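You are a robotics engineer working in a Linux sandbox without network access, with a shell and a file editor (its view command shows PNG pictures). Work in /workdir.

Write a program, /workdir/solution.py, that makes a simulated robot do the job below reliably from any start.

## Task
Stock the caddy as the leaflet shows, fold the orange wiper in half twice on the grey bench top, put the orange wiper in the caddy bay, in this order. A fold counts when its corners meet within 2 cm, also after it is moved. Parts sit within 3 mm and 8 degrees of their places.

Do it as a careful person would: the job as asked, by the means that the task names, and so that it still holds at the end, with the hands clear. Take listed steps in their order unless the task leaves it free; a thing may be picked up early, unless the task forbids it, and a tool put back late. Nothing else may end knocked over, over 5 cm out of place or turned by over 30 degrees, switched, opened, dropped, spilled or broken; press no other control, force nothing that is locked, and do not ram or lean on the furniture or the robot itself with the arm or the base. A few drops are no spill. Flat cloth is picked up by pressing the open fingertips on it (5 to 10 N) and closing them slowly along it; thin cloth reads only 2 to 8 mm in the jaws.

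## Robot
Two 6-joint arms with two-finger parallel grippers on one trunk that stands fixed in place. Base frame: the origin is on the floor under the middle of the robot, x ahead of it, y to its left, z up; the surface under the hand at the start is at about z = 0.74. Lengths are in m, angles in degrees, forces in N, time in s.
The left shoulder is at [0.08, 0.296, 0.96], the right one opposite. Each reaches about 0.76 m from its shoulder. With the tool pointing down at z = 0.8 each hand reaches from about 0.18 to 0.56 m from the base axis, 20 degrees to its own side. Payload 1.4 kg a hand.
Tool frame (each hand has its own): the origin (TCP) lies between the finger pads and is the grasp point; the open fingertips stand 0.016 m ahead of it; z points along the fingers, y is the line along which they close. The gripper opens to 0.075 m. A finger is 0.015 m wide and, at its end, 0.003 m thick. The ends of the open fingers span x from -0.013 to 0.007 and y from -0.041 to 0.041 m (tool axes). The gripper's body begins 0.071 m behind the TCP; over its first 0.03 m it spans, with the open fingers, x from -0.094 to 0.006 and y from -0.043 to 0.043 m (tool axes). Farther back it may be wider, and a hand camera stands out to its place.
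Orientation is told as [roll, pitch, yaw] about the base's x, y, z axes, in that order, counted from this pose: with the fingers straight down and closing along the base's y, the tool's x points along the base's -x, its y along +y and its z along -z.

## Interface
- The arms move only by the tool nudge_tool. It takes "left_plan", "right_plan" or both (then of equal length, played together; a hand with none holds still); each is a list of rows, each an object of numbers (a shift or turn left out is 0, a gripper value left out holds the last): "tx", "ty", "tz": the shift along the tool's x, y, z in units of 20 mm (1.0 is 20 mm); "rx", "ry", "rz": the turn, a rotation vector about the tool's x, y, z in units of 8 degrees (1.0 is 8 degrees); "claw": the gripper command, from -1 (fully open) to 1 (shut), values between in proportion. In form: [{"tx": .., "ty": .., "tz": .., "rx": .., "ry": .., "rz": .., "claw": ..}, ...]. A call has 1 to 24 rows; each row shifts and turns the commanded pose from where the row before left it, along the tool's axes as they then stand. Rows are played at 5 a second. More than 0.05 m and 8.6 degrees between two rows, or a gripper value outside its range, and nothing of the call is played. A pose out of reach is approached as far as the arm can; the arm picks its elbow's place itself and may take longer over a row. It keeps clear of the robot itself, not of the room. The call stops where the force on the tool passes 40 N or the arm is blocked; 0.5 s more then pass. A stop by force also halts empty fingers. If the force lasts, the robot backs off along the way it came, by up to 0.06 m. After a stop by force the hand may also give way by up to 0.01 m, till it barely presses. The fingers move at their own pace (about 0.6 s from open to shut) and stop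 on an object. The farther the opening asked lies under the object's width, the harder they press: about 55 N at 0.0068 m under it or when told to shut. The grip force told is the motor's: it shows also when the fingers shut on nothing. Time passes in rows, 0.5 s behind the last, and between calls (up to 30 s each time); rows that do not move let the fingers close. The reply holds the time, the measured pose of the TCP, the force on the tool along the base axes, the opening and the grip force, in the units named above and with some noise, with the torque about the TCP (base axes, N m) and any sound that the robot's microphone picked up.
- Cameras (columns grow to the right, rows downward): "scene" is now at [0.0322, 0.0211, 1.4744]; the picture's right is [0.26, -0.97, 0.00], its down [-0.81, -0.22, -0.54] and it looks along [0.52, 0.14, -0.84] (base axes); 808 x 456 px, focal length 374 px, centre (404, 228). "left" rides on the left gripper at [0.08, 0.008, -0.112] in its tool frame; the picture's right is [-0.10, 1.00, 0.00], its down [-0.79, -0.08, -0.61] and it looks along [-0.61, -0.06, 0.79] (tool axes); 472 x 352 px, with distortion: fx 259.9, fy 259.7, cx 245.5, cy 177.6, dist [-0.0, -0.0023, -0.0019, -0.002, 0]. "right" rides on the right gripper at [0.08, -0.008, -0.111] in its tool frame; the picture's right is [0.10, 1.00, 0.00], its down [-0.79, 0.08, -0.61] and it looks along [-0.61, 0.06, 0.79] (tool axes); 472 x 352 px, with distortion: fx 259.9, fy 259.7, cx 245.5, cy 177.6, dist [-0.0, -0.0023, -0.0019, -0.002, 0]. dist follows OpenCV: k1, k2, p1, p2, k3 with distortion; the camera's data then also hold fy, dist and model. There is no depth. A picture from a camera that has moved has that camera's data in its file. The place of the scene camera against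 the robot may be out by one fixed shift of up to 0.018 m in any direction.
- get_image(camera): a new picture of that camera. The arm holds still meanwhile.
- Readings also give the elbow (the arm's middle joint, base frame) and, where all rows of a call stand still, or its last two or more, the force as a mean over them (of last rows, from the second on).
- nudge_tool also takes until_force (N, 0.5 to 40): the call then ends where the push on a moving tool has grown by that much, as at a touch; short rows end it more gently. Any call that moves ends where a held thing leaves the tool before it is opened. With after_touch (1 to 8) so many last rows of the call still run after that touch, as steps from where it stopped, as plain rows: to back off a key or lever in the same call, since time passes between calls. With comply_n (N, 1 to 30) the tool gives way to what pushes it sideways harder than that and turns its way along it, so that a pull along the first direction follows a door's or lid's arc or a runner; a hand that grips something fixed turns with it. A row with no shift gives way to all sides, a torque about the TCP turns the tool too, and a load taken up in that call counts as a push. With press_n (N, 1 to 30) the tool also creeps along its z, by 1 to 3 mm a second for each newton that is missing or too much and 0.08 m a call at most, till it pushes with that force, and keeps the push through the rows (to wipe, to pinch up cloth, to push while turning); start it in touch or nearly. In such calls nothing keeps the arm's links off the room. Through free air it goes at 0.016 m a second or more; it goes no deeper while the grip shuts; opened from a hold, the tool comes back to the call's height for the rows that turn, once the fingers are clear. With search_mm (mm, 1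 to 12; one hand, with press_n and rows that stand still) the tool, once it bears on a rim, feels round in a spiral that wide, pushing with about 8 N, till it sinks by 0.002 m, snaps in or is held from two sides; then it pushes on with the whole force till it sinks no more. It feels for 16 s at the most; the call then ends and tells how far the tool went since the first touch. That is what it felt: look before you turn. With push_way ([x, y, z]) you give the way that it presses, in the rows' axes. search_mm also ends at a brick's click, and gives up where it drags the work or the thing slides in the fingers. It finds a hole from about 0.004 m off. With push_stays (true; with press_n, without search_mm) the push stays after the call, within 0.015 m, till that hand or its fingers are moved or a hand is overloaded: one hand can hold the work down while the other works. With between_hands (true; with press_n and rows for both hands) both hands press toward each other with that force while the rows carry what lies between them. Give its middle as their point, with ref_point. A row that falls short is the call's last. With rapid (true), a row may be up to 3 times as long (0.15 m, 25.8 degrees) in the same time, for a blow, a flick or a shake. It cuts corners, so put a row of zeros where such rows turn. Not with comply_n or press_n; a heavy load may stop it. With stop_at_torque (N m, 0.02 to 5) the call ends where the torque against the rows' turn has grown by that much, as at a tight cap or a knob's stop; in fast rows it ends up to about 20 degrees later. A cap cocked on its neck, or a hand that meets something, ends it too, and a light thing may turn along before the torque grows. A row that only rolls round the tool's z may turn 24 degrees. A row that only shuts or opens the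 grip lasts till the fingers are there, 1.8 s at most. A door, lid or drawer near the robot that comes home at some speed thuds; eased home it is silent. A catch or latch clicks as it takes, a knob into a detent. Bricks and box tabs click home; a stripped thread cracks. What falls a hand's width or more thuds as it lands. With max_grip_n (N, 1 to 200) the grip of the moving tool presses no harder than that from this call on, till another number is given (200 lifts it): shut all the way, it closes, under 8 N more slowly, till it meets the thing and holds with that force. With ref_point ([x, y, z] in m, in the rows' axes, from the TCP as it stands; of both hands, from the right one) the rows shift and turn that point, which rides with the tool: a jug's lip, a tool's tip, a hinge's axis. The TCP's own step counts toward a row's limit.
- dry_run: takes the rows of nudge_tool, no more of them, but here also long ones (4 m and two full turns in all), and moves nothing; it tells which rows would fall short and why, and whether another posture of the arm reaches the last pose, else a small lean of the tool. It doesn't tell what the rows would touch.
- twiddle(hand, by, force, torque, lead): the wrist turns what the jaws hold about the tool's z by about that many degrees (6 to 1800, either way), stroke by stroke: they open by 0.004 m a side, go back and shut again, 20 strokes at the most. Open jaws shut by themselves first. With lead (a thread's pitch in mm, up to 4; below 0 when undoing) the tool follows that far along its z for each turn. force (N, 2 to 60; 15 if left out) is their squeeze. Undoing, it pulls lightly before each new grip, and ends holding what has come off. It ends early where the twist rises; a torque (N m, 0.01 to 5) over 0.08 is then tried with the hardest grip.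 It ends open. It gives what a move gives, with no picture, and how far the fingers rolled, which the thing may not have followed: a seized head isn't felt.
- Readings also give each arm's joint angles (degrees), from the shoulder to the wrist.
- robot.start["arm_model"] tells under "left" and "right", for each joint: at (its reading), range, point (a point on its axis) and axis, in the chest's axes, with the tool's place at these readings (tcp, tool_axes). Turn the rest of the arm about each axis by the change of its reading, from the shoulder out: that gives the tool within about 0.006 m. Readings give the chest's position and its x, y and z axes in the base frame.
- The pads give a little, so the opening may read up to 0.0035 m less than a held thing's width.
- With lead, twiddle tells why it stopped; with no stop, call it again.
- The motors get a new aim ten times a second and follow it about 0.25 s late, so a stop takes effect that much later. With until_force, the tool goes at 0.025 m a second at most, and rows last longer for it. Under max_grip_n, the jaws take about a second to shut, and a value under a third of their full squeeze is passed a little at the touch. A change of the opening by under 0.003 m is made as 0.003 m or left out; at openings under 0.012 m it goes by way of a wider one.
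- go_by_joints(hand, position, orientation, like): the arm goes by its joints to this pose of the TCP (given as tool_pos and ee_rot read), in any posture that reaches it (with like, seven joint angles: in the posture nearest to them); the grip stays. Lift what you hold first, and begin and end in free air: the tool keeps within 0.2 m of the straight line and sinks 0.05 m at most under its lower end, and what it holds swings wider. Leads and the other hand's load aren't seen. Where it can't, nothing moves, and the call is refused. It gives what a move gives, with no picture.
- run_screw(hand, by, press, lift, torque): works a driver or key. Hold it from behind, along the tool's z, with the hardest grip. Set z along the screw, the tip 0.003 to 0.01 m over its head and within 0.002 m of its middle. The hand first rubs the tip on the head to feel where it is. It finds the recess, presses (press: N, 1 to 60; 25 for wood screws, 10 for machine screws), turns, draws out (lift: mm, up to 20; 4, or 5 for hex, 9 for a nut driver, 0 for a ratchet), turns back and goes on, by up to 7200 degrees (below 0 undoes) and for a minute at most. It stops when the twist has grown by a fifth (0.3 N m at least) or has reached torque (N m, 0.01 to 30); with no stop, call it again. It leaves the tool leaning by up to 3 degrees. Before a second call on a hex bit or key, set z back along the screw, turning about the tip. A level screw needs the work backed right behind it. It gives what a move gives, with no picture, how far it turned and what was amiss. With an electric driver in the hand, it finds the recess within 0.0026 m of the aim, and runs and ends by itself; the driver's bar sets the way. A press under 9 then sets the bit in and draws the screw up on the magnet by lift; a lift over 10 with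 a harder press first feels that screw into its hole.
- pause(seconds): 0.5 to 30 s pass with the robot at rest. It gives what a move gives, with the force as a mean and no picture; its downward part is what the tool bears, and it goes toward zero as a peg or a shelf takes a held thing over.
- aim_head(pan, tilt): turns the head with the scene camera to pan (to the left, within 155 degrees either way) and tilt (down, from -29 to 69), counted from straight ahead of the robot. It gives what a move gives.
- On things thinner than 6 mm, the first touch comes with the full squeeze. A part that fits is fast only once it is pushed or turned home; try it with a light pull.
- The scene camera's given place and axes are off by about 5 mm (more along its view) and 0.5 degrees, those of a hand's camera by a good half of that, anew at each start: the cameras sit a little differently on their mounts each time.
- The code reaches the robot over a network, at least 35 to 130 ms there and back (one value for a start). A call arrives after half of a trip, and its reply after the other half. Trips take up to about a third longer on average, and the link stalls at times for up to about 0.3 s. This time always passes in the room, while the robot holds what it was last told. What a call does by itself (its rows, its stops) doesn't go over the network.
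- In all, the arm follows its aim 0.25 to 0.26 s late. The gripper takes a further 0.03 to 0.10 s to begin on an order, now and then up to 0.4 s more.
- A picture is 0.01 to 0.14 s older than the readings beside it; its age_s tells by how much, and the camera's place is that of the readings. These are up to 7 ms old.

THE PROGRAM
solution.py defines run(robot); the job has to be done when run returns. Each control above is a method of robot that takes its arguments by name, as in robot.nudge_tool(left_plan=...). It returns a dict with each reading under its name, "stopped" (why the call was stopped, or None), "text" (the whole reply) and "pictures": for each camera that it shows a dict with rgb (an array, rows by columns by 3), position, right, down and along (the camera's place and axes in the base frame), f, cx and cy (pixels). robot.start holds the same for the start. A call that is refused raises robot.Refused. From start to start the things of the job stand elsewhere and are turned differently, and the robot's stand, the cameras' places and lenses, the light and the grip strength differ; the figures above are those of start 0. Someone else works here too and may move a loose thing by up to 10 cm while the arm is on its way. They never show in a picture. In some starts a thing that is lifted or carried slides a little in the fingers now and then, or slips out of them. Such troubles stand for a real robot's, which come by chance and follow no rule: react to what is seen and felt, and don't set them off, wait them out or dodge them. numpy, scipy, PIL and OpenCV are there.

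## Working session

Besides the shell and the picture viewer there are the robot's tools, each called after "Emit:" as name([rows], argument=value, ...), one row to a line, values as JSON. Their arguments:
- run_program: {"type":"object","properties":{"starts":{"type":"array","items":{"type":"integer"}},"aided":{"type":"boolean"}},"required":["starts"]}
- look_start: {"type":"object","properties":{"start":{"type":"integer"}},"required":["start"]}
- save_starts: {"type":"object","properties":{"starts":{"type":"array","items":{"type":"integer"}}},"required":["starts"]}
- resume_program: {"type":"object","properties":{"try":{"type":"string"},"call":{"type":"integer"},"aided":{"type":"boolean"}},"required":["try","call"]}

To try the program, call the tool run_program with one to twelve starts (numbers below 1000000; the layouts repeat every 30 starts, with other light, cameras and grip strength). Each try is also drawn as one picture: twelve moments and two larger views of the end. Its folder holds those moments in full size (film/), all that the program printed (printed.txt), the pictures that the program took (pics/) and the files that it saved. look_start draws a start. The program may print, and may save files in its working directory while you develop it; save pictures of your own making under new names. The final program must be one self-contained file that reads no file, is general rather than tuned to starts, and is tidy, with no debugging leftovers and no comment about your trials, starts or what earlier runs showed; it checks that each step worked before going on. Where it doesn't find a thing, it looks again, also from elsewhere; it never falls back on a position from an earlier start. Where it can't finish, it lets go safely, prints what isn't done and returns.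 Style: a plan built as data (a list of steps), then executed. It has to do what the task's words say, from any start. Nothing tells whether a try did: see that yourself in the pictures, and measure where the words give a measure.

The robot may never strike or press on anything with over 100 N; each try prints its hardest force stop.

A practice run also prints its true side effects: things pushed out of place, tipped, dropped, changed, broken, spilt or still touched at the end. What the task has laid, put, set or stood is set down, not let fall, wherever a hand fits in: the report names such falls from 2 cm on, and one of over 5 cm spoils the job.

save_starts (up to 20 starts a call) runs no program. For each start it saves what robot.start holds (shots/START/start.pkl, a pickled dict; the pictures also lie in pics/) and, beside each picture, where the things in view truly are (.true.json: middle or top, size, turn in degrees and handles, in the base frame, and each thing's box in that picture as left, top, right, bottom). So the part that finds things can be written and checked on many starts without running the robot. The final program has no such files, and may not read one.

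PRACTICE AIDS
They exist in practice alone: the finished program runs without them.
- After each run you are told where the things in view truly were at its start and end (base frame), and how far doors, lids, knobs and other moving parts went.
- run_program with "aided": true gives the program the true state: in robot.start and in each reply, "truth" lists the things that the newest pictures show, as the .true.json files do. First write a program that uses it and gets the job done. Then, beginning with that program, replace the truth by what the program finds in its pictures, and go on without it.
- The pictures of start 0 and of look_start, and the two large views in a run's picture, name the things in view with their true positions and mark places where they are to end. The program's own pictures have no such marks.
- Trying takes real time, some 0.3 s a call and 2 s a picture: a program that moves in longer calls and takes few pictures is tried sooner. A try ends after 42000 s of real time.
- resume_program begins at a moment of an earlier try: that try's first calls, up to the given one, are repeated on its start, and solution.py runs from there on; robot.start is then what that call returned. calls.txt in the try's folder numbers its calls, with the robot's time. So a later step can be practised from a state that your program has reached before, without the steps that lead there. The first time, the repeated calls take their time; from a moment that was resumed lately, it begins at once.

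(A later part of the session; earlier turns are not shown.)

View /workdir/view/v.png

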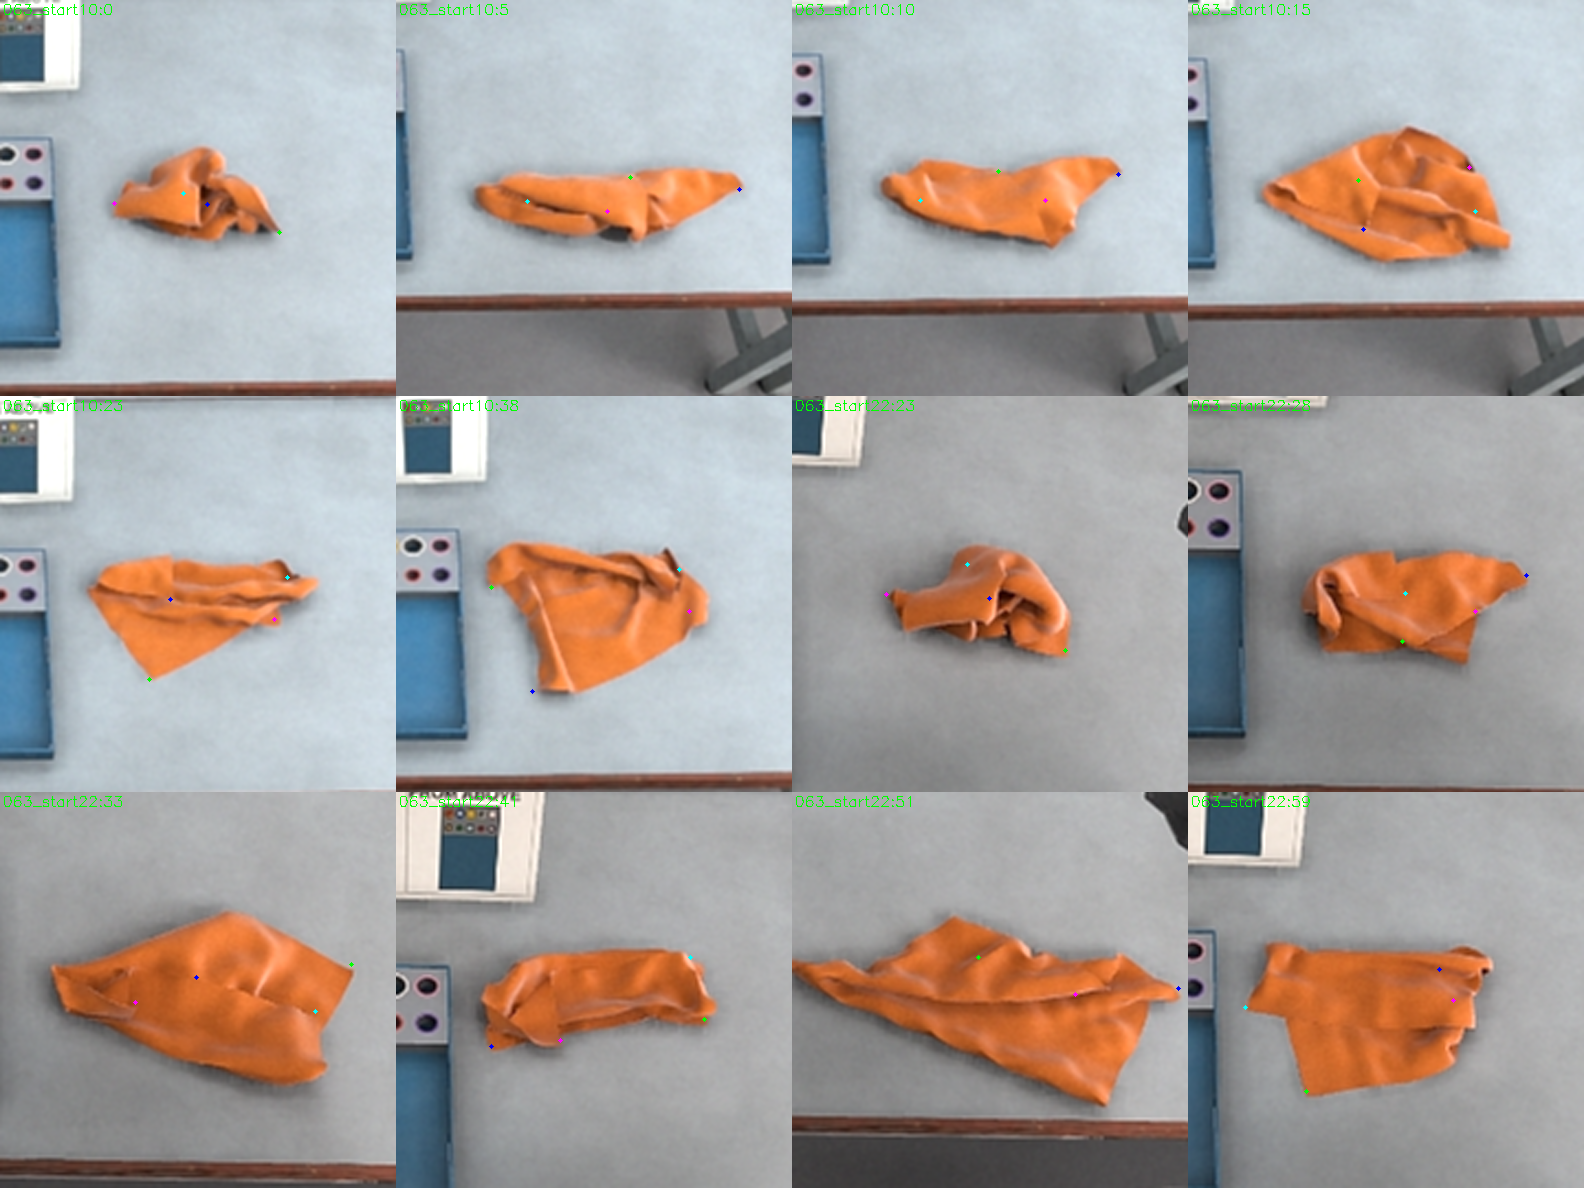

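```bash
cd /workdir/dev; cat src/25_things.py src/30_deck.py; cat rooms.py
```

```text
# ---------------------------------------------------------------- the caddy and its parts

CADDY_HALF = np.array([0.15, 0.10])
DECK_Z = BENCH_Z + 0.024
BAY_Z = BENCH_Z + 0.004
BAY_MIDDLE, BAY_HALF = np.array([-0.05, 0.0, 0.0]), 0.096

# How the parts' paints look beside a bench top of (128, 128, 128).
PAINTS = {
    "orange": (175, 90, 25), "blue": (40, 75, 160), "yellow": (180, 140, 20), "white": (195, 188, 180),
    "pink": (185, 90, 125), "brown": (125, 72, 38), "green": (18, 100, 35), "black": (35, 34, 34),
    "red": (145, 22, 22), "purple": (85, 40, 125), "gold": (165, 125, 35), "beige": (165, 145, 115),
    "lens": (140, 160, 170),
}


@dataclass(frozen=True)
class Kind:
    """A part as the leaflet shows it: the step it goes in at, its socket and its shape.

    The shape lists height, radius (both in mm) and the paint of the band that ends there,
    from the foot up; the body's straight side is its first band after the foot's taper.
    """

    name: str
    step: int
    row: int
    column: int
    ring: float
    shape: tuple
    label: tuple = (0, 0)

    @property
    def socket(self):
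        """The socket's mouth in the caddy's frame."""
        return np.array([(0.121, 0.072)[self.row], 0.037 * (2 - self.column), DECK_Z])

    @cached_property
    def heights(self):
        return np.array([band[0] for band in self.shape]) / 1000

    @cached_property
    def radii(self):
        return np.array([band[1] for band in self.shape]) / 1000

    @property
    def paint(self):
        return self.shape[2][2]

    @property
    def radius(self):
        return self.radii[2]

    @property
    def length(self):
        return self.heights[-1]

    def radius_at(self, heights):
        return np.interp(heights, self.heights, self.radii)


def body(paint, radius, height):
    return (0, radius - 2.5, None), (4, radius, paint), (height, radius, paint)


def brush(handle, bristles):
    return body(handle, 9, 49) + ((55, 6.5, handle), (63, 6.2, None), (81, 7.5, bristles), (82, 6.5, bristles),
                                  (82, 0, bristles))


def gauge(paint):
    return body(paint, 7, 45) + ((48, 4.5, paint), (48, 2.4, paint), (65, 2.4, None), (65, 0, None))


KINDS = [
    Kind("oil bottle", 2, 0, 0, 0.0168, body("orange", 14, 52) + (
        (61, 7.5, "orange"), (69, 7.5, "red"), (71, 3, "red"), (88, 1.2, "red"), (88, 0, "red")), (22, 43)),
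    Kind("spirit bottle", 2, 0, 1, 0.0158, body("blue", 13, 54) + (
        (62, 7.5, "blue"), (75, 7.5, "white"), (75, 0, "white")), (22, 43)),
    Kind("grease pot", 2, 0, 2, 0.0158, body("yellow", 13, 39) + (
        (39, 13.5, "yellow"), (49, 13.5, "yellow"), (49, 0, "yellow")), (19, 37)),
    Kind("polish bottle", 3, 0, 3, 0.0147, body("white", 12, 49) + (
        (56, 7.5, "white"), (69, 7.5, "black"), (69, 0, "black")), (24, 40)),
    Kind("swab tube", 3, 0, 4, 0.0127, body("pink", 10, 70) + (
        (70, 10.5, "pink"), (80, 10.5, "white"), (80, 0, "white")), (28, 55)),
    Kind("brass brush", 4, 1, 0, 0.0117, brush("brown", "gold")),
    Kind("go gauge", 4, 1, 1, 0.0097, gauge("green")),
    Kind("loupe", 4, 1, 2, 0.0137, body("black", 11, 42) + ((42, 9.5, "black"), (42, 0, "lens"))),
    Kind("no-go gauge", 5, 1, 3, 0.0097, gauge("red")),
    Kind("bristle brush", 5, 1, 4, 0.0118, brush("purple", "beige")),
]


@dataclass
class Part:
    """Where a part is: the middle of its foot and the unit vector toward its top."""

    kind: Kind
    foot: np.ndarray
    axis: np.ndarray = field(default_factory=UP.copy)
    seated: bool = False

    @property
    def middle(self):
        return self.foot + self.axis * self.kind.length / 2

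    @property
    def tilt(self):
        return np.degrees(np.arccos(np.clip(self.axis[2], -1, 1)))

    def moved(self, motion):
        return Part(self.kind, carry(motion, self.foot), motion[:3, :3] @ self.axis)

    def distance(self, points):
        """How far points lie outside the part."""
        offsets = points - self.foot
        along = offsets @ self.axis
        aside = np.sqrt(np.maximum((offsets**2).sum(-1) - along**2, 0))
        kind = self.kind
        wide = kind.radii > kind.radius - 0.001
        stages = (kind.radii.max(), kind.heights[wide].max() + 0.003), (kind.radii[4:].max(), kind.length)
        gaps = [(aside - radius, np.maximum(along - top, -along)) for radius, top in stages]
        return np.min([np.minimum(np.maximum(a, b), 0) + np.hypot(np.maximum(a, 0), np.maximum(b, 0))
                       for a, b in gaps], 0)


def caddy_pose(x, y, heading):
    """The caddy's frame: on the floor under its middle, x toward the deck."""
    return pose_of([x, y, 0], Rotation.from_euler("z", heading, degrees=True).as_matrix())


# ---------------------------------------------------------------- finding the caddy

BENCH_CHART = Chart((0.10, -0.62), (0.90, 0.62), 0.002)


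def bench_colour(view):
    """The colour of the bare bench, which takes up most of the middle of the work area."""
    pixels = view.project(Chart((0.35, -0.35), (0.65, 0.35), 0.01).points(BENCH_Z))
    colours = view.sample(pixels)[view.inside(pixels)]
    tints = tint(colours)
    plain = np.linalg.norm(tints - np.median(tints, 0), axis=1) < 0.08
    return np.median(colours[plain], 0)


def blueness(view):
    tints = tint(view.rgb) - tint(bench_colour(view))
    return tints @ np.float32([-0.8, 0.2, 0.6])


def caddy_outline(caddy, eye):
    """Points along the caddy's outline as seen from the eye, and outward directions."""
    points, outward = [], []
    for axis in (0, 1):
        for sign in (-1, 1):
            local = np.zeros((30, 3))
            local[:, axis] = sign * CADDY_HALF[axis]
            local[:, 1 - axis] = np.linspace(-0.9, 0.9, 30) * CADDY_HALF[1 - axis]
            side, normal = carry(caddy, local), sign * caddy[:3, axis]
            side[:, 2] = np.where((eye - side) @ normal > 0, BENCH_Z, DECK_Z)
            points.append(side)
            outward.append(np.tile(normal, (30, 1)))
    return np.concatenate(points), np.concatenate(outward)


def outline_marks(view, caddy, blue, reach):
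    """Where the caddy's outline is seen: points in its frame, their pixels and normals."""
    points, outward = caddy_outline(caddy, view.eye)
    pixels, normals = image_normals(view, points, np.cross(UP, outward))
    normals *= np.sign(((view.project(points + 1e-3 * outward) - pixels) * normals).sum(1, keepdims=True))
    steps = np.arange(-reach, reach + 0.1, 0.5)
    inner, outer = (view.sample(pixels[:, None] + (steps + aside)[:, None] * normals[:, None], blue)
                    for aside in (-0.75, 0.75))
    offsets, strength, found = peaks(inner - outer, steps)
    found &= strength > 0.04
    return carry(np.linalg.inv(caddy), points[found]), (pixels + offsets[:, None] * normals)[found], normals[found]


def find_caddy(view):
    """The caddy's pose from a scene picture, or None."""
    blue = blueness(view)
    pixels = view.project(BENCH_CHART.points(BAY_Z))
    mask = (view.sample(pixels, blurred(blue, 1.0)) > 0.2) & view.inside(pixels)
    bay = largest_patch(ndimage.binary_opening(mask, np.ones((15, 15))))
    if bay.sum() * BENCH_CHART.cell**2 < 0.025:
        return None
    middle, _, heading = cv2.minAreaRect(BENCH_CHART.place(np.argwhere(bay)).astype(np.float32))
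    heading = (heading + 45) % 90 - 45
    guess = np.r_[middle - BAY_MIDDLE[0] * level(heading)[:2], heading]
    for reach in (8, 5, 3, 2):
        points, seen, normals = outline_marks(view, caddy_pose(*guess), blue, reach)
        if len(points) < 50:
            return None
        guess = least_squares(lambda v: ((view.project(carry(caddy_pose(*v), points)) - seen) * normals).sum(1),
                              guess, loss="cauchy", f_scale=reach / 4, x_scale=[0.01, 0.01, 1]).x
    return caddy_pose(*guess)


def ring_samples(count):
    """Points round the deck's coloured rings in the caddy's frame, outward directions, hues."""
    rings = [kind for kind in KINDS if kind.paint not in ("white", "black")]
    around = level(np.arange(count) * 360 / count)
    points = np.concatenate([kind.socket + kind.ring * around for kind in rings])
    return points, np.tile(around, (len(rings), 1)), np.repeat([PAINTS[kind.paint] for kind in rings], count, 0)


def search_deck(view, camera, reach):
    """A rough pose of the camera in the caddy's frame, from a guess that may be far off."""
    points, _, colours = ring_samples(16)
    tints = tint(blurred(view.rgb, 1.0))
    ridges = blurred(tints, 1.0) - blurred(tints, 4.0)
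    border = 4 * reach
    maps = {colour: np.pad(np.clip(ridges @ unit(tint(colour)).astype(np.float32), -0.03, 0.08), border)
            for colour in set(map(tuple, colours))}
    sight = carry(np.linalg.inv(camera), points.mean(0))
    best = (-np.inf, camera, None)
    for turn in np.radians(np.arange(-9, 10, 3)):
        for nearer in (-0.04, 0.0, 0.04):
            trial = camera @ small_motion(np.r_[sight * nearer, unit(sight) * turn])
            pixels = np.round(view.project(points, trial)).astype(int)
            votes = np.zeros((2 * reach + 1,) * 2, np.float32)
            for colour, (u, v) in zip(colours, np.maximum(pixels + border - reach, 0)):
                window = maps[tuple(colour)][v:v + 2 * reach + 1, u:u + 2 * reach + 1]
                if window.shape == votes.shape:
                    votes += window
            if votes.max() > best[0]:
                v, u = np.unravel_index(votes.argmax(), votes.shape)
                best = (votes.max(), trial, pixels + [u - reach, v - reach])
    _, camera, pixels = best
    fit = least_squares(lambda six: np.r_[(view.project(points, camera @ small_motion(six)) - pixels).ravel(),
                                          six[:3] / 0.002], np.zeros(6))
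    return camera @ small_motion(fit.x)


def ring_marks(view, camera, points, outward, colours, reach):
    """The middle of each ring's coloured line, looked for across where it is expected."""
    pixels, normals = image_normals(view, points, np.cross(UP, outward), camera)
    half_width = np.abs(((view.project(points + 0.0014 * outward, camera) - pixels) * normals).sum(1))
    steps = np.arange(-reach, reach + 0.1, 0.5)
    hues = unit(colours - colours.mean(1, keepdims=True))

    def strength(aside):
        places = pixels[:, None] + (steps + aside[:, None])[..., None] * normals[:, None]
        return (view.sample(places) * hues[:, None]).sum(-1)

    line = sum(strength(k * half_width / 2) for k in (-1, 0, 1)) / 3
    flanks = strength(-half_width - 1.8), strength(half_width + 1.8)
    offsets, height, found = peaks(line - sum(flanks) / 2, steps)
    nearest = np.abs(steps - offsets[:, None]).argmin(1)
    uneven = np.abs(flanks[0] - flanks[1])[np.arange(len(nearest)), nearest]
    found &= (height > 5) & (uneven < 0.9 * height) & view.inside(pixels, 6)
    return pixels + offsets[:, None] * normals, normals, found


@dataclass
class Sighting:
    """A camera's pose in the caddy's frame, and the covariance of its six errors."""

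    view: View
    camera: np.ndarray
    spread: np.ndarray
    marks: int

    @property
    def caddy(self):
        return self.view.pose @ np.linalg.inv(self.camera)


def sight_deck(view, caddy, search=0, hidden=None):
    """Fit the deck's rings to a hand camera's picture; None if too little of them is seen."""
    camera = between(caddy, view.pose)
    if search:
        camera = search_deck(view, camera, search)
    points, outward, colours = ring_samples(32)
    if hidden is not None:
        free = ~hidden(view.project(points, camera))
        points, outward, colours = points[free], outward[free], colours[free]
    trust = np.repeat([1 / 0.05, 1 / 0.2], 3)
    six = np.zeros(6)
    for reach in (5, 4, 3, 2, 1.5):
        if len(points) < 30:
            return None
        seen, normals, found = ring_marks(view, camera @ small_motion(six), points, outward, colours, reach)

        def misses(trial):
            pixels = view.project(points[found], camera @ small_motion(trial))
            return np.r_[((pixels - seen[found]) * normals[found]).sum(1), trial * trust]

        fit = least_squares(misses, six, loss="cauchy", f_scale=reach / 4)
        six = fit.x
    marks = int((np.abs(fit.fun[:-6]) < 0.7).sum())
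    if marks < 30:
        return None
    return Sighting(view, camera @ small_motion(six), np.linalg.inv(fit.jac.T @ fit.jac), marks)


# ---------------------------------------------------------------- calibration

FINGERTIPS = np.array([[0.005, -0.0385, 0.015], [0.005, 0.0385, 0.015]])


def seen_fingertips(views):
    """Pixels of the open fingertips: they stay dark while all else changes between pictures."""
    view = views[0]
    grey = np.sort([each.rgb.mean(-1) for each in views], 0)[-2]
    tips = []
    for guess in view.project(carry(view.read, FINGERTIPS), view.given):
        corner = np.round(guess).astype(int) - (22, 25)
        window = cv2.resize(grey[corner[1]:corner[1] + 55, corner[0]:corner[0] + 45], None, fx=4, fy=4)
        dark, bright = np.percentile(window, [3, 50])
        rows, columns = np.nonzero(largest_patch(window < dark + 0.45 * (bright - dark)))
        end = rows < rows.min() + 10
        tip = corner + (np.array([columns[end].mean(), rows.min()]) + 0.5) / 4 - 0.5
        tips.append(tip if np.linalg.norm(tip - guess) < 20 else guess)
    return np.array(tips)


def fit_arms(rig, sightings, caddy):
    """Fit both arms' errors and the caddy's pose to sightings of the deck; returns that pose."""
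    usual = np.r_[np.zeros(9), np.radians([0, -0.9, 0]), np.zeros(6)]
    spread = np.r_[0.3, 0.5, 0.5, 3, 2, 3, [0.02] * 3, np.radians([0.2, 0.4, 0.01]), [0.003] * 3, np.radians([0.25] * 3)]
    wobble = np.diag(np.repeat([0.0005, np.radians(0.08)], 3) ** 2)
    weights = {hand: [np.linalg.inv(np.linalg.cholesky(each.spread + wobble)) for each in group]
               for hand, group in sightings.items()}
    tips = {hand: seen_fingertips([each.view for each in group]) for hand, group in sightings.items()}
    dbg_save('tips', tips=tips)  #dbg

    def unpack(values):
        errors = dict(zip(sightings, usual + values[3:].reshape(-1, len(usual)) * spread))
        return caddy @ caddy_pose(*(values[:3] * [0.012, 0.012, 0.5])), errors

    def misses(values):
        place, errors = unpack(values)
        terms = [values]
        for hand, group in sightings.items():
            of_arm, mount = errors[hand][:12], small_motion(errors[hand][12:])
            for each, weight in zip(group, weights[hand]):
                camera = reading_error(hand, each.view.read, of_arm, each.view.slack) @ each.view.given @ mount
                terms.append(weight @ six_of(between(place @ each.camera, camera)))
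            view = group[0].view
            pixels = view.project(carry(view.read, FINGERTIPS), view.given @ mount)
            terms.append((pixels - tips[hand]).ravel() / 0.8)
            # The readings are nearly true for an upright hand straight ahead of its shoulder.
            ahead = tool_pose(arm_root(hand) + [0.3, 0, -0.08], 0, 0)
            terms.append(((reading_error(hand, ahead, of_arm) @ ahead - ahead)[:3, 3] - [-0.002, 0, 0.001]) / 0.002)
        return np.concatenate(terms)

    fit = least_squares(misses, np.zeros(3 + len(usual) * len(sightings)), max_nfev=8)
    fit = least_squares(misses, fit.x, loss="soft_l1", f_scale=2.0, max_nfev=6)
    place, errors = unpack(fit.x)
    dbg('cal', round(np.sqrt(np.mean(fit.fun**2)), 2), place[:2, 3], round(heading_of(place[:3, 0]), 2), {h: np.round(np.r_[e[:6], e[6:9] * 1e3, np.degrees(e[9:11]), e[12:15] * 1e3, np.degrees(e[15:])], 1).tolist() for h, e in errors.items()})  #dbg
    for hand, values in errors.items():
        rig.arms[hand].errors, rig.arms[hand].camera_error = values[:12], small_motion(values[12:])
    return place


def fit_scene_camera(view, caddy, seen_caddy):
    """The correction that makes the scene camera see the caddy where the hands found it."""
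    points, seen, normals = outline_marks(view, seen_caddy, blueness(view), 2)
    points = carry(caddy, points)
    spread = np.repeat([0.009, np.radians(0.3)], 3)

    def misses(values):
        pixels = view.project(points, view.given @ small_motion(values * spread))
        return np.r_[((pixels - seen) * normals).sum(1) / 1.5, values]

    return small_motion(least_squares(misses, np.zeros(6), loss="soft_l1").x * spread)


def park_pose(hand):
    return tool_pose([0.28, 0.29 * SIDE[hand], 1.14], 0, 55)


def deck_viewpoints(room, hand, count=11):
    """Tool poses as unlike as can be, clear of everything, from which the hand's camera sees the deck."""
    deck = carry(room.caddy, [0.096, 0.0, DECK_Z])
    twist, lean, roll, distance, aside = np.array(list(product(
        range(-100, 101, 20), range(-15, 61, 15), (-40, -20, 0, 20, 40), (0.18, 0.23, 0.28), (-0.25, 0, 0.25)))).T
    axes = tool_axes(heading_of(deck - arm_root(hand)) + twist, lean, roll)
    sights = unit(np.einsum("nij,jn->ni", axes, [0 * aside - 0.36, aside, 0 * aside + 0.93]))
    points = deck - distance[:, None] * sights - axes @ CAMERA_PLACE
    fits = in_reach(hand, points, axes, spare=0.025, room=12) & (sights[:, 2] < -0.6)
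    points, axes = points[fits], axes[fits]
    middles, radii = balls = arm_balls(hand, points, axes, FULL_OPENING)
    free = ((room.clearance(balls) > 0.05) & ((middles[..., 2] - radii).min(1) > BENCH_Z + 0.125)
            & (balls_apart(balls, balls_at(other(hand), park_pose(other(hand)))) > 0.07))
    points, axes = points[free], axes[free]
    angles = solve_arm(hand, points, axes)[0] * [2, 1.5, 1, 1.3, 1.3, 0.7]
    apart = cdist(angles, angles)
    chosen = [apart.sum(1).argmin()]
    while len(chosen) < count:
        chosen.append(apart[chosen].min(0).argmax())
    return [pose_of(points[k], axes[k]) for k in sorted(chosen, key=lambda k: angles[k, 5])]


def calibrate(rig, room):
    """Show the deck to both hands' cameras and fit the arms; returns the caddy's pose."""
    sightings = {}
    for hand in SIDE:
        sightings[hand] = []
        for pose in deck_viewpoints(room, hand):
            travel(rig, room, {hand: pose}, height=BENCH_Z + 0.2, rest=1)
            sighting = sight_deck(rig.look(hand), room.caddy, search=50)
            if sighting and sighting.marks > 100:
                sightings[hand].append(sighting)
        travel(rig, room, {hand: park_pose(hand)}, height=BENCH_Z + 0.2)
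        if len(sightings[hand]) < 6:
            raise Trouble(f"the {hand} hand's camera does not find the caddy's deck")
    return fit_arms(rig, sightings, room.caddy)


from lib import *
import lib,json,glob
def truth(n):
    t={}
    for f in glob.glob(f'../shots/{n}/pics/000_*.true.json'): t.update({x['name']:x for x in json.load(open(f))['things']})
    return t
CX={25:(.348,.055),22:(.398,.055),**dict.fromkeys((1,19,26),(.398,.105)),**dict.fromkeys((2,9,14,15,16,28),(.448,.055)),**dict.fromkeys((4,11,12,13,21),(.448,.105)),0:(.448,.155),20:(.448,.155),5:(.448,.205),7:(.448,.205),**dict.fromkeys((10,17,23,24,27),(.498,.055)),**dict.fromkeys((3,8,18),(.498,.105)),6:(.498,.155),29:(.498,.155)}
def room_of(n,stocked=True):
    t=truth(n); lib._D.truth={k:v for k,v in t.items() if k=='leaflet' or not stocked}
    if 'leaflet' not in t: lib._D.truth['leaflet']=dict(centre=[CX[n][0]+0.295,CX[n][1]-0.1],yaw=-90)
    return dev_room(pose_of([*CX[n],0]))
```

```bash
cd /workdir/dev; cat > t_vp.py <<'EOF'
from rooms import *
for n in (25,22,1,2,4,0,5,10,3,6):
    room=room_of(n,False); out=[]
    for hand in SIDE:
        deck = carry(room.caddy, [0.096, 0.0, DECK_Z])
        twist, lean, roll, distance, aside = np.array(list(product(range(-100, 101, 20), range(-15, 76, 15), (-40, -20, 0, 20, 40), (0.18, 0.23, 0.28,0.33,0.38), (-0.25, 0, 0.25)))).T
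        axes = tool_axes(heading_of(deck - arm_root(hand)) + twist, lean, roll)
        sights = unit(np.einsum("nij,jn->ni", axes, [0 * aside - 0.36, aside, 0 * aside + 0.93]))
        points = deck - distance[:, None] * sights - axes @ CAMERA_PLACE
        fits = in_reach(hand, points, axes, spare=0.025, room=12)&(sights[:,2]<-0.4)
        points,axes,distance,sights,twist=points[fits],axes[fits],distance[fits],sights[fits],twist[fits]
        middles, radii = balls = arm_balls(hand, points, axes, FULL_OPENING)
        free = ((room.clearance(balls) > 0.05) & ((middles[..., 2] - radii).min(1) > BENCH_Z + 0.125)& (balls_apart(balls, balls_at(other(hand), park_pose(other(hand)))) > 0.07))
        out.append([int((free&(distance<d)&(sights[:,2]<-s)).sum()) for d,s in ((.29,.6),(.34,.6),(.39,.6),(.29,.5),(.34,.5),(.39,.5),(.39,.4))])
    print(n,CX[n],out)
EOF
python3 t_vp.py
```

```text
25 (0.348, 0.055) [[112, 267, 384, 112, 277, 403, 405], [73, 193, 294, 73, 206, 322, 334]]
22 (0.398, 0.055) [[95, 243, 373, 95, 259, 405, 410], [49, 163, 266, 49, 181, 303, 315]]
1 (0.398, 0.105) [[109, 277, 415, 109, 292, 445, 451], [26, 114, 198, 26, 130, 233, 247]]
2 (0.448, 0.055) [[71, 201, 315, 71, 225, 368, 378], [26, 117, 204, 26, 139, 253, 268]]
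4 (0.448, 0.105) [[82, 222, 342, 82, 246, 395, 407], [17, 82, 150, 17, 100, 193, 209]]
0 (0.448, 0.155) [[97, 247, 375, 97, 271, 428, 440], [9, 58, 111, 9, 72, 148, 163]]
5 (0.448, 0.205) [[99, 256, 392, 99, 277, 442, 456], [2, 24, 63, 2, 37, 95, 110]]
10 (0.498, 0.055) [[33, 126, 219, 33, 148, 270, 293], [15, 78, 143, 15, 94, 183, 206]]
3 (0.498, 0.105) [[50, 163, 267, 50, 187, 321, 344], [8, 57, 108, 8, 71, 146, 167]]
6 (0.498, 0.155) [[58, 180, 292, 58, 203, 345, 369], [0, 22, 57, 0, 36, 93, 113]]
```

```bash
cd /workdir/dev; python3 - <<'EOF'
s=open('src/30_deck.py').read()
s=s.replace("""        range(-100, 101, 20), range(-15, 61, 15), (-40, -20, 0, 20, 40), (0.18, 0.23, 0.28), (-0.25, 0, 0.25)))).T""","""        range(-100, 101, 20), range(-15, 76, 15), (-40, -20, 0, 20, 40), np.arange(0.18, 0.4, 0.05), (-0.25, 0, 0.25)))).T""")
s=s.replace("""(sights[:, 2] < -0.6)
    points, axes = points[fits], axes[fits]""","""(sights[:, 2] < -0.55)
    points, axes, distance = points[fits], axes[fits], distance[fits]""")
s=s.replace("""    points, axes = points[free], axes[free]
    angles""","""    free &= distance <= max(np.sort(distance[free])[:45])
    points, axes = points[free], axes[free]
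    angles""")
s=s.replace("free &= distance <= max(np.sort(distance[free])[:45])","free &= distance <= max(0.29, *np.sort(distance[free])[:45])")
open('src/30_deck.py','w').write(s)

s=open('src/60_wiper.py').read()
s=s.replace('''    @cached_property
    def depth(self):''','''    def inward_at(self, tip):
        """The heading from a tip of the outline into the cloth."""
        return heading_of(self.points[np.linalg.norm(self.points - tip, axis=1) < 0.04].mean(0) - tip)

    @cached_property
    def depth(self):''')
open('src/60_wiper.py','w').write(s)

s=open('src/62_handling.py').read()
a=s.index('def let_go')
s=s[:a]+'''def let_go(rig, room, hands=SIDE):
    """Bring held cloth down to the bench, open the hands and take them out of the way."""
    holding = {hand: tip for hand, tip in tips(rig, hands).items() if EMPTY < rig.arms[hand].opening < 0.012 and tip[2] > WIPER_Z + 0.035}
    with suppress(Trouble):
        if holding:
            lead_wiper(rig, room, {hand: line(tip, at_height(tip, WIPER_Z + 0.02), 4) for hand, tip in holding.items()},
                       {hand: rig.arms[hand].pose[:3, :3] for hand in holding})
    rig.shift(dict.fromkeys(hands, 0.003 * UP), jaws=dict.fromkeys(hands, PLEAT_OPENING), rest=2)
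    park(rig, room, hands)
'''
s=s.replace('''def stretch(rig, longest):
    """Move the right hand away from the left until the cloth is taut; returns how far apart they are."""
    left, right = rig.arms["left"], rig.arms["right"]
    way = unit(np.subtract(*tips(rig).values()))
    for _ in range(12):
        span = np.linalg.norm(np.subtract(*tips(rig).values()))
        dbg('span', round(span, 4), round((right.force - left.force) @ way, 1))  #dbg
        if (right.force - left.force) @ way > 3.5 or span > longest:
            break
        rig.shift({"right": -0.015 * way}, step=0.008, rest=2)
    return span
''','''def span_of(rig):
    return np.linalg.norm(np.subtract(*tips(rig).values()))


def stretch(rig, longest):
    """Move the right hand away from the left until the cloth is taut."""
    left, right = rig.arms["left"], rig.arms["right"]
    way = unit(np.subtract(*tips(rig).values()))
    for _ in range(12):
        dbg('span', round(span_of(rig), 4), round((right.force - left.force) @ way, 1))  #dbg
        if (right.force - left.force) @ way > 3.5 or span_of(rig) > longest - 0.012:
            break
        rig.shift({"right": -0.015 * way}, step=0.008, rest=2)
''')
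open('src/62_handling.py','w').write(s)

open('src/64_spreading.py','w').write('''# ---------------------------------------------------------------- spreading the wiper out

SIDE_GAP = 0.04
TIP_DEPTH = 0.022
DIAGONAL = WIPER_SIDE * np.sqrt(2)


def working_corner(room):
    """Where the near left corner of the wiper is to lie: beside the caddy, in reach of both hands."""
    return np.array([max(room.front + 0.025, 0.25), min(room.caddy[1, 3] - CADDY_HALF[1] - SIDE_GAP, 0), WIPER_Z])


def pleats_near(room, outline, tip):
    """For each direction the pleat nearest to a tip that has both fingertips on the cloth."""
    places = Chart(tip - 0.1, tip + 0.1, 0.002).points(WIPER_Z).reshape(-1, 3)
    places[:, 0] = np.maximum(places[:, 0], room.front + 0.03)
    pinches = []
    for way in level(outline.inward_at(tip) + np.arange(-75, 90, 30)):
        draw = way * PLEAT_OPENING / 2
        inside = np.minimum(*(WIPER_CHART.read(outline.depth, places + side * draw) for side in (-1, 1)))
        costs = np.linalg.norm(places - tip, axis=1) + 5 * np.maximum(0.011 - inside, 0)
        pinches.append(Pinch(places[costs.argmin()], way, drift=draw, cost=costs.min() / 0.01))
    return pinches


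def gathers_near(room, outline, tip):
    """For some directions the pinch that stands astride a tip and gathers it."""
    offsets = outline.points[np.linalg.norm(outline.points - tip, axis=1) < 0.045] - tip
    pinches = []
    for turn in (0, -20, 20, -40, 40):
        ahead, across = level(outline.inward_at(tip) + turn + np.array([0, 90]))
        sides = np.clip(offsets[offsets @ ahead < TIP_DEPTH + 0.008] @ across, -0.028, 0.028)
        place = at_height(tip + TIP_DEPTH * ahead + across * (sides.min() + sides.max()) / 2, BENCH_Z)
        pinches.append(Pinch(place, across, np.ptp(sides) + 0.018, cost=(turn / 15) ** 2))
    return pinches


def take_tips(rig, room, outline, wanted, pinches_near):
    """Pinch tips of the outline, each where a look from close by shows it."""
    holds = choose_holds(room, {hand: pinches_near(room, outline, tip) for hand, tip in wanted.items()})
    hover_over(rig, room, holds, 0.05)
    for hand, tip in wanted.items():
        closer = Outline(rig.look(hand), holds[hand].pinch.place)
        near = np.linalg.norm(closer.points - tip, axis=1) < 0.03
        if not near.any():
            raise Trouble("the wiper is not where it was")
        nearest = np.flatnonzero(near)[(closer.points[near] @ level(outline.inward_at(tip))).argmin()]
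        dbg('closer', hand, tip[:2], np.round(1e3 * (closer.points[nearest] - tip)[:2]), closer.sure[nearest])  #dbg
        if closer.sure[nearest]:
            holds[hand] = holds[hand].moved(pose_of(np.clip(closer.points[nearest] - tip, -0.012, 0.012)))
    return close_on(rig, holds)


def trail(ends, way, length):
    """Fingertip tracks along a way that lay hanging cloth of this length out behind their ends."""
    stations = [(length + 0.035, length + 0.015), (length - 0.01, length - 0.02)]
    stations += [(1.1 * up - 0.016, up) for up in line(length - 0.02, 0.015, 5)]
    return {hand: [end - back * way + up * UP for back, up in stations] for hand, end in ends.items()}


def draw_along(rig, room, ends, axes, way, length):
    """Lift held cloth until it hangs free, and draw it out along a way to just over end points."""
    tracks = trail(ends, way, length)
    carry_wiper(rig, room, {hand: track[0] for hand, track in tracks.items()}, axes)
    rig.look('scene'); W('hanging')  #dbg
    lead_wiper(rig, room, {hand: track[1:] for hand, track in tracks.items()}, axes)


def lay_out(rig, room, holds, way, length):
    """Draw held cloth out along a way and set it down in these holds."""
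    draw_along(rig, room, {hand: hold.pinch.at(0) for hand, hold in holds.items()},
               {hand: hold.axes for hand, hold in holds.items()}, way, length)
    set_down(rig, holds)


def shake_out(rig, room):
    """Let the cloth hang from the hem in both hands and drop it so that the free hem lies nearest."""
    start = working_corner(room) + [0.015, -0.02, 0]
    top = start + 0.33 * UP
    axes = {hand: tool_axes(heading_of(top - arm_root(hand)) / 2, 30) for hand in SIDE}
    carry_wiper(rig, room, {"left": top, "right": top - (span_of(rig) - 0.005) * level(90)}, axes)
    stretch(rig, WIPER_SIDE - 0.025)
    draw_along(rig, room, {"left": start + [0.24, 0, 0], "right": start + [0.24, 0.004 - span_of(rig), 0]}, axes, level(0), 0.27)
    let_go(rig, room)


def unfold(rig, room, outline, tip):
    """Open the cloth corner by corner: what trails behind when it is drawn out is one of its own corners."""
    start, length = working_corner(room), DIAGONAL - TIP_DEPTH
    for last in (False, True):
        take_tips(rig, room, outline, {"right": tip}, gathers_near)
        draw_along(rig, room, {"right": start + [0.11, -0.04 - length, 0]}, {"right": tool_axes(50, 10)}, level(-90), length)
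        outline = Outline(rig.look("scene"))
        tip = outline.farthest(90)
        dbg('# drawn', np.linalg.norm(tip - tips(rig)["right"])); W('drawn')  #dbg
        if last or np.linalg.norm(tip - tips(rig)["right"]) > length - 0.04:
            break
        let_go(rig, room)
    take_tips(rig, room, outline, {"left": tip}, gathers_near)
    ends = {"left": start + [0.22, -0.02, 0], "right": start + [0.22, -0.015 - span_of(rig), 0]}
    draw_along(rig, room, ends, {"left": tool_axes(-50, 35), "right": tool_axes(50, 10)}, level(0), DIAGONAL / 2)
    let_go(rig, room, ["right"])
    outline = Outline(rig.look("scene"))
    dbg('# triangle'); W('triangle')  #dbg
    take_tips(rig, room, outline, {"right": outline.farthest(180)}, pleats_near)
    shake_out(rig, room)


def tip_cost(room, corner):
    """How little a tip of the outline promises to be one of the cloth's own corners."""
    return corner.blunt / 0.01 + abs(corner.angle - 90) / 20 + 0.03 / corner.lengths.min() + 5 * (corner.point[0] < room.front)


def hem_cost(room, outline, left, right):
    """How little two tips promise to be the ends of one hem that the hands can take."""
    span = right.point - left.point
    count = (right.index - left.index) % len(outline.points)
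    rims = np.split(np.roll(outline.points, -left.index, 0) - left.point, [count])
    bulges = [np.abs(np.cross(rim, unit(span))[:, 2]).max() for rim in rims]
    awkward = abs(wrapped(-90 - heading_of(span))) > 110 or np.linalg.norm((left.point - arm_root("left"))[:2]) > 0.7
    return (min(bulges) / 0.015 + abs(np.linalg.norm(span) - WIPER_SIDE) / 0.02 + 2 * (bulges[0] > bulges[1])
            + tip_cost(room, left) + tip_cost(room, right) + 100 * awkward)


def smooth(rig, room, outline, left, right):
    """Lift the cloth by the ends of its near hem and lay it out flat."""
    holds = take_tips(rig, room, outline, {"left": left, "right": right}, pleats_near)
    turn, start = wrapped(-90 - heading_of(right - left)), working_corner(room) + [0.035, -0.02, 0]
    ends = {"left": start, "right": start - span_of(rig) * level(90)}
    lay_out(rig, room, choose_holds(room, {
        hand: [replace(hold.pinch.moved(taking(hold.pinch.at(0), turn + more, ends[hand])), cost=(more / 15) ** 2)
               for more in (0, -20, 20, -45, 45, -90, 90)] for hand, hold in holds.items()}), level(180), 0.255)
    park(rig, room)


def spread_wiper(rig, room, outline, attempt):
    """One go at getting the cloth flat, by the means that its outline and the goes so far suggest."""
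    hems = [(hem_cost(room, outline, *pair), *(corner.point for corner in pair)) for pair in permutations(outline.corners, 2)]
    cost, left, right = min(hems, key=lambda hem: hem[0], default=(np.inf, None, None))
    dbg('hem cost', round(cost, 1), left, right)  #dbg
    if cost < 6 and outline.area > 0.05 and attempt % 4 < 3:
        smooth(rig, room, outline, left, right)
    elif attempt and outline.corners:
        tips_by_cost = sorted(outline.corners, key=lambda corner: tip_cost(room, corner))
        unfold(rig, room, outline, tips_by_cost[attempt // 3 % 2 % len(tips_by_cost)].point)
    else:
        unfold(rig, room, outline, outline.farthest(-125))
''')
EOF
cat > c36.py <<'EOF'
def run(robot):
    rig,caddy=dev_setup(robot); room=dev_room(caddy)
    for n in range(4):
        o=survey(rig,f'cycle{n}')
        if o.area>0.075 and o.misfit(WIPER_SIDE,WIPER_SIDE)<0.012: break
        try: spread_wiper(rig,room,o,n)
        except Trouble as e: dbg('TROUBLE',e); let_go(rig,room)
    else: survey(rig,'end')
EOF
python3 build.py c36.py; cat > t_u.py <<'EOF'
from rooms import *
for n in range(30):
    room=room_of(n); v=View(pickle.load(open(f'../shots/{n}/start.pkl','rb'))['pictures']['scene']); v.arms_in_view=[]
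    try:
        o=Outline(v); tip=o.farthest(-125); h,c=best_holds(room,{'right':gathers_near(room,o,tip)}); h=h['right']
        print(n,tip[:2],np.round(1e3*(tip-np.array(truth(n)['orange wiper']['own_corners'][1]))[:2]),round(c,1),round(h.heading),h.lean,round(h.pinch.opening,3))
    except Exception as e: print(n,repr(e))
EOF
sed -i '1a import pickle' t_u.py; python3 t_u.py
```

```text
0 [ 0.4324 -0.2369] [ 3. 14.] 0.3 66 0 0.071
1 [ 0.4397 -0.2949] [ 4. 10.] 0.2 49 0 0.074
2 [ 0.5307 -0.3274] [  3. -15.] 0.3 50 5 0.074
3 [ 0.588  -0.2826] [-4. 31.] 3.1 68 20 0.061
4 [ 0.4476 -0.351 ] [ 16. -16.] 0.5 53 0 0.074
5 TypeError("'NoneType' object is not subscriptable")
6 Trouble('the wiper is not seen')
7 [ 0.4152 -0.2346] [21. -6.] 0.1 46 0 0.072
8 [0.2996 0.0228] [-228.  257.] 0.1 80 5 0.039
9 [ 0.4054 -0.3511] [ 11. -23.] 0.2 42 0 0.071
10 [ 0.533  -0.3292] [33.  2.] 0.4 52 5 0.074
11 [ 0.4797 -0.311 ] [ 13. -15.] 0.0 31 0 0.072
12 [ 0.3827 -0.1953] [ 6. 70.] 0.1 59 0 0.069
13 [ 0.4419 -0.3039] [25. -1.] 0.1 39 0 0.074
14 TypeError("'NoneType' object is not subscriptable")
15 [ 0.5102 -0.4307] [ 18. -18.] 1.1 58 0 0.074
16 [ 0.567  -0.3986] [ 17. -30.] 2.2 65 25 0.066
17 [ 0.4623 -0.3405] [11. -3.] 0.2 44 0 0.074
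18 [ 0.3101 -0.5178] [-165. -249.] 0.1 -80 0 0.04
19 [ 0.4822 -0.3149] [  7. -11.] 1.0 71 0 0.065
20 TypeError("'NoneType' object is not subscriptable")
21 [ 0.4479 -0.3017] [1. 3.] 0.2 46 0 0.063
22 [ 0.4083 -0.3452] [ 5. 10.] 0.1 36 0 0.074
23 [ 0.5152 -0.3647] [  9. -19.] 0.9 63 0 0.074
24 [ 0.4962 -0.4157] [ 5. -3.] 0.9 55 0 0.074
25 [ 0.3288 -0.2635] [25. -0.] 0.8 77 0 0.074
26 [ 0.4276 -0.2571] [-5.  4.] 0.0 32 0 0.074
27 Trouble('the wiper is not seen')
28 TypeError("'NoneType' object is not subscriptable")
29 TypeError("'NoneType' object is not subscriptable")
```

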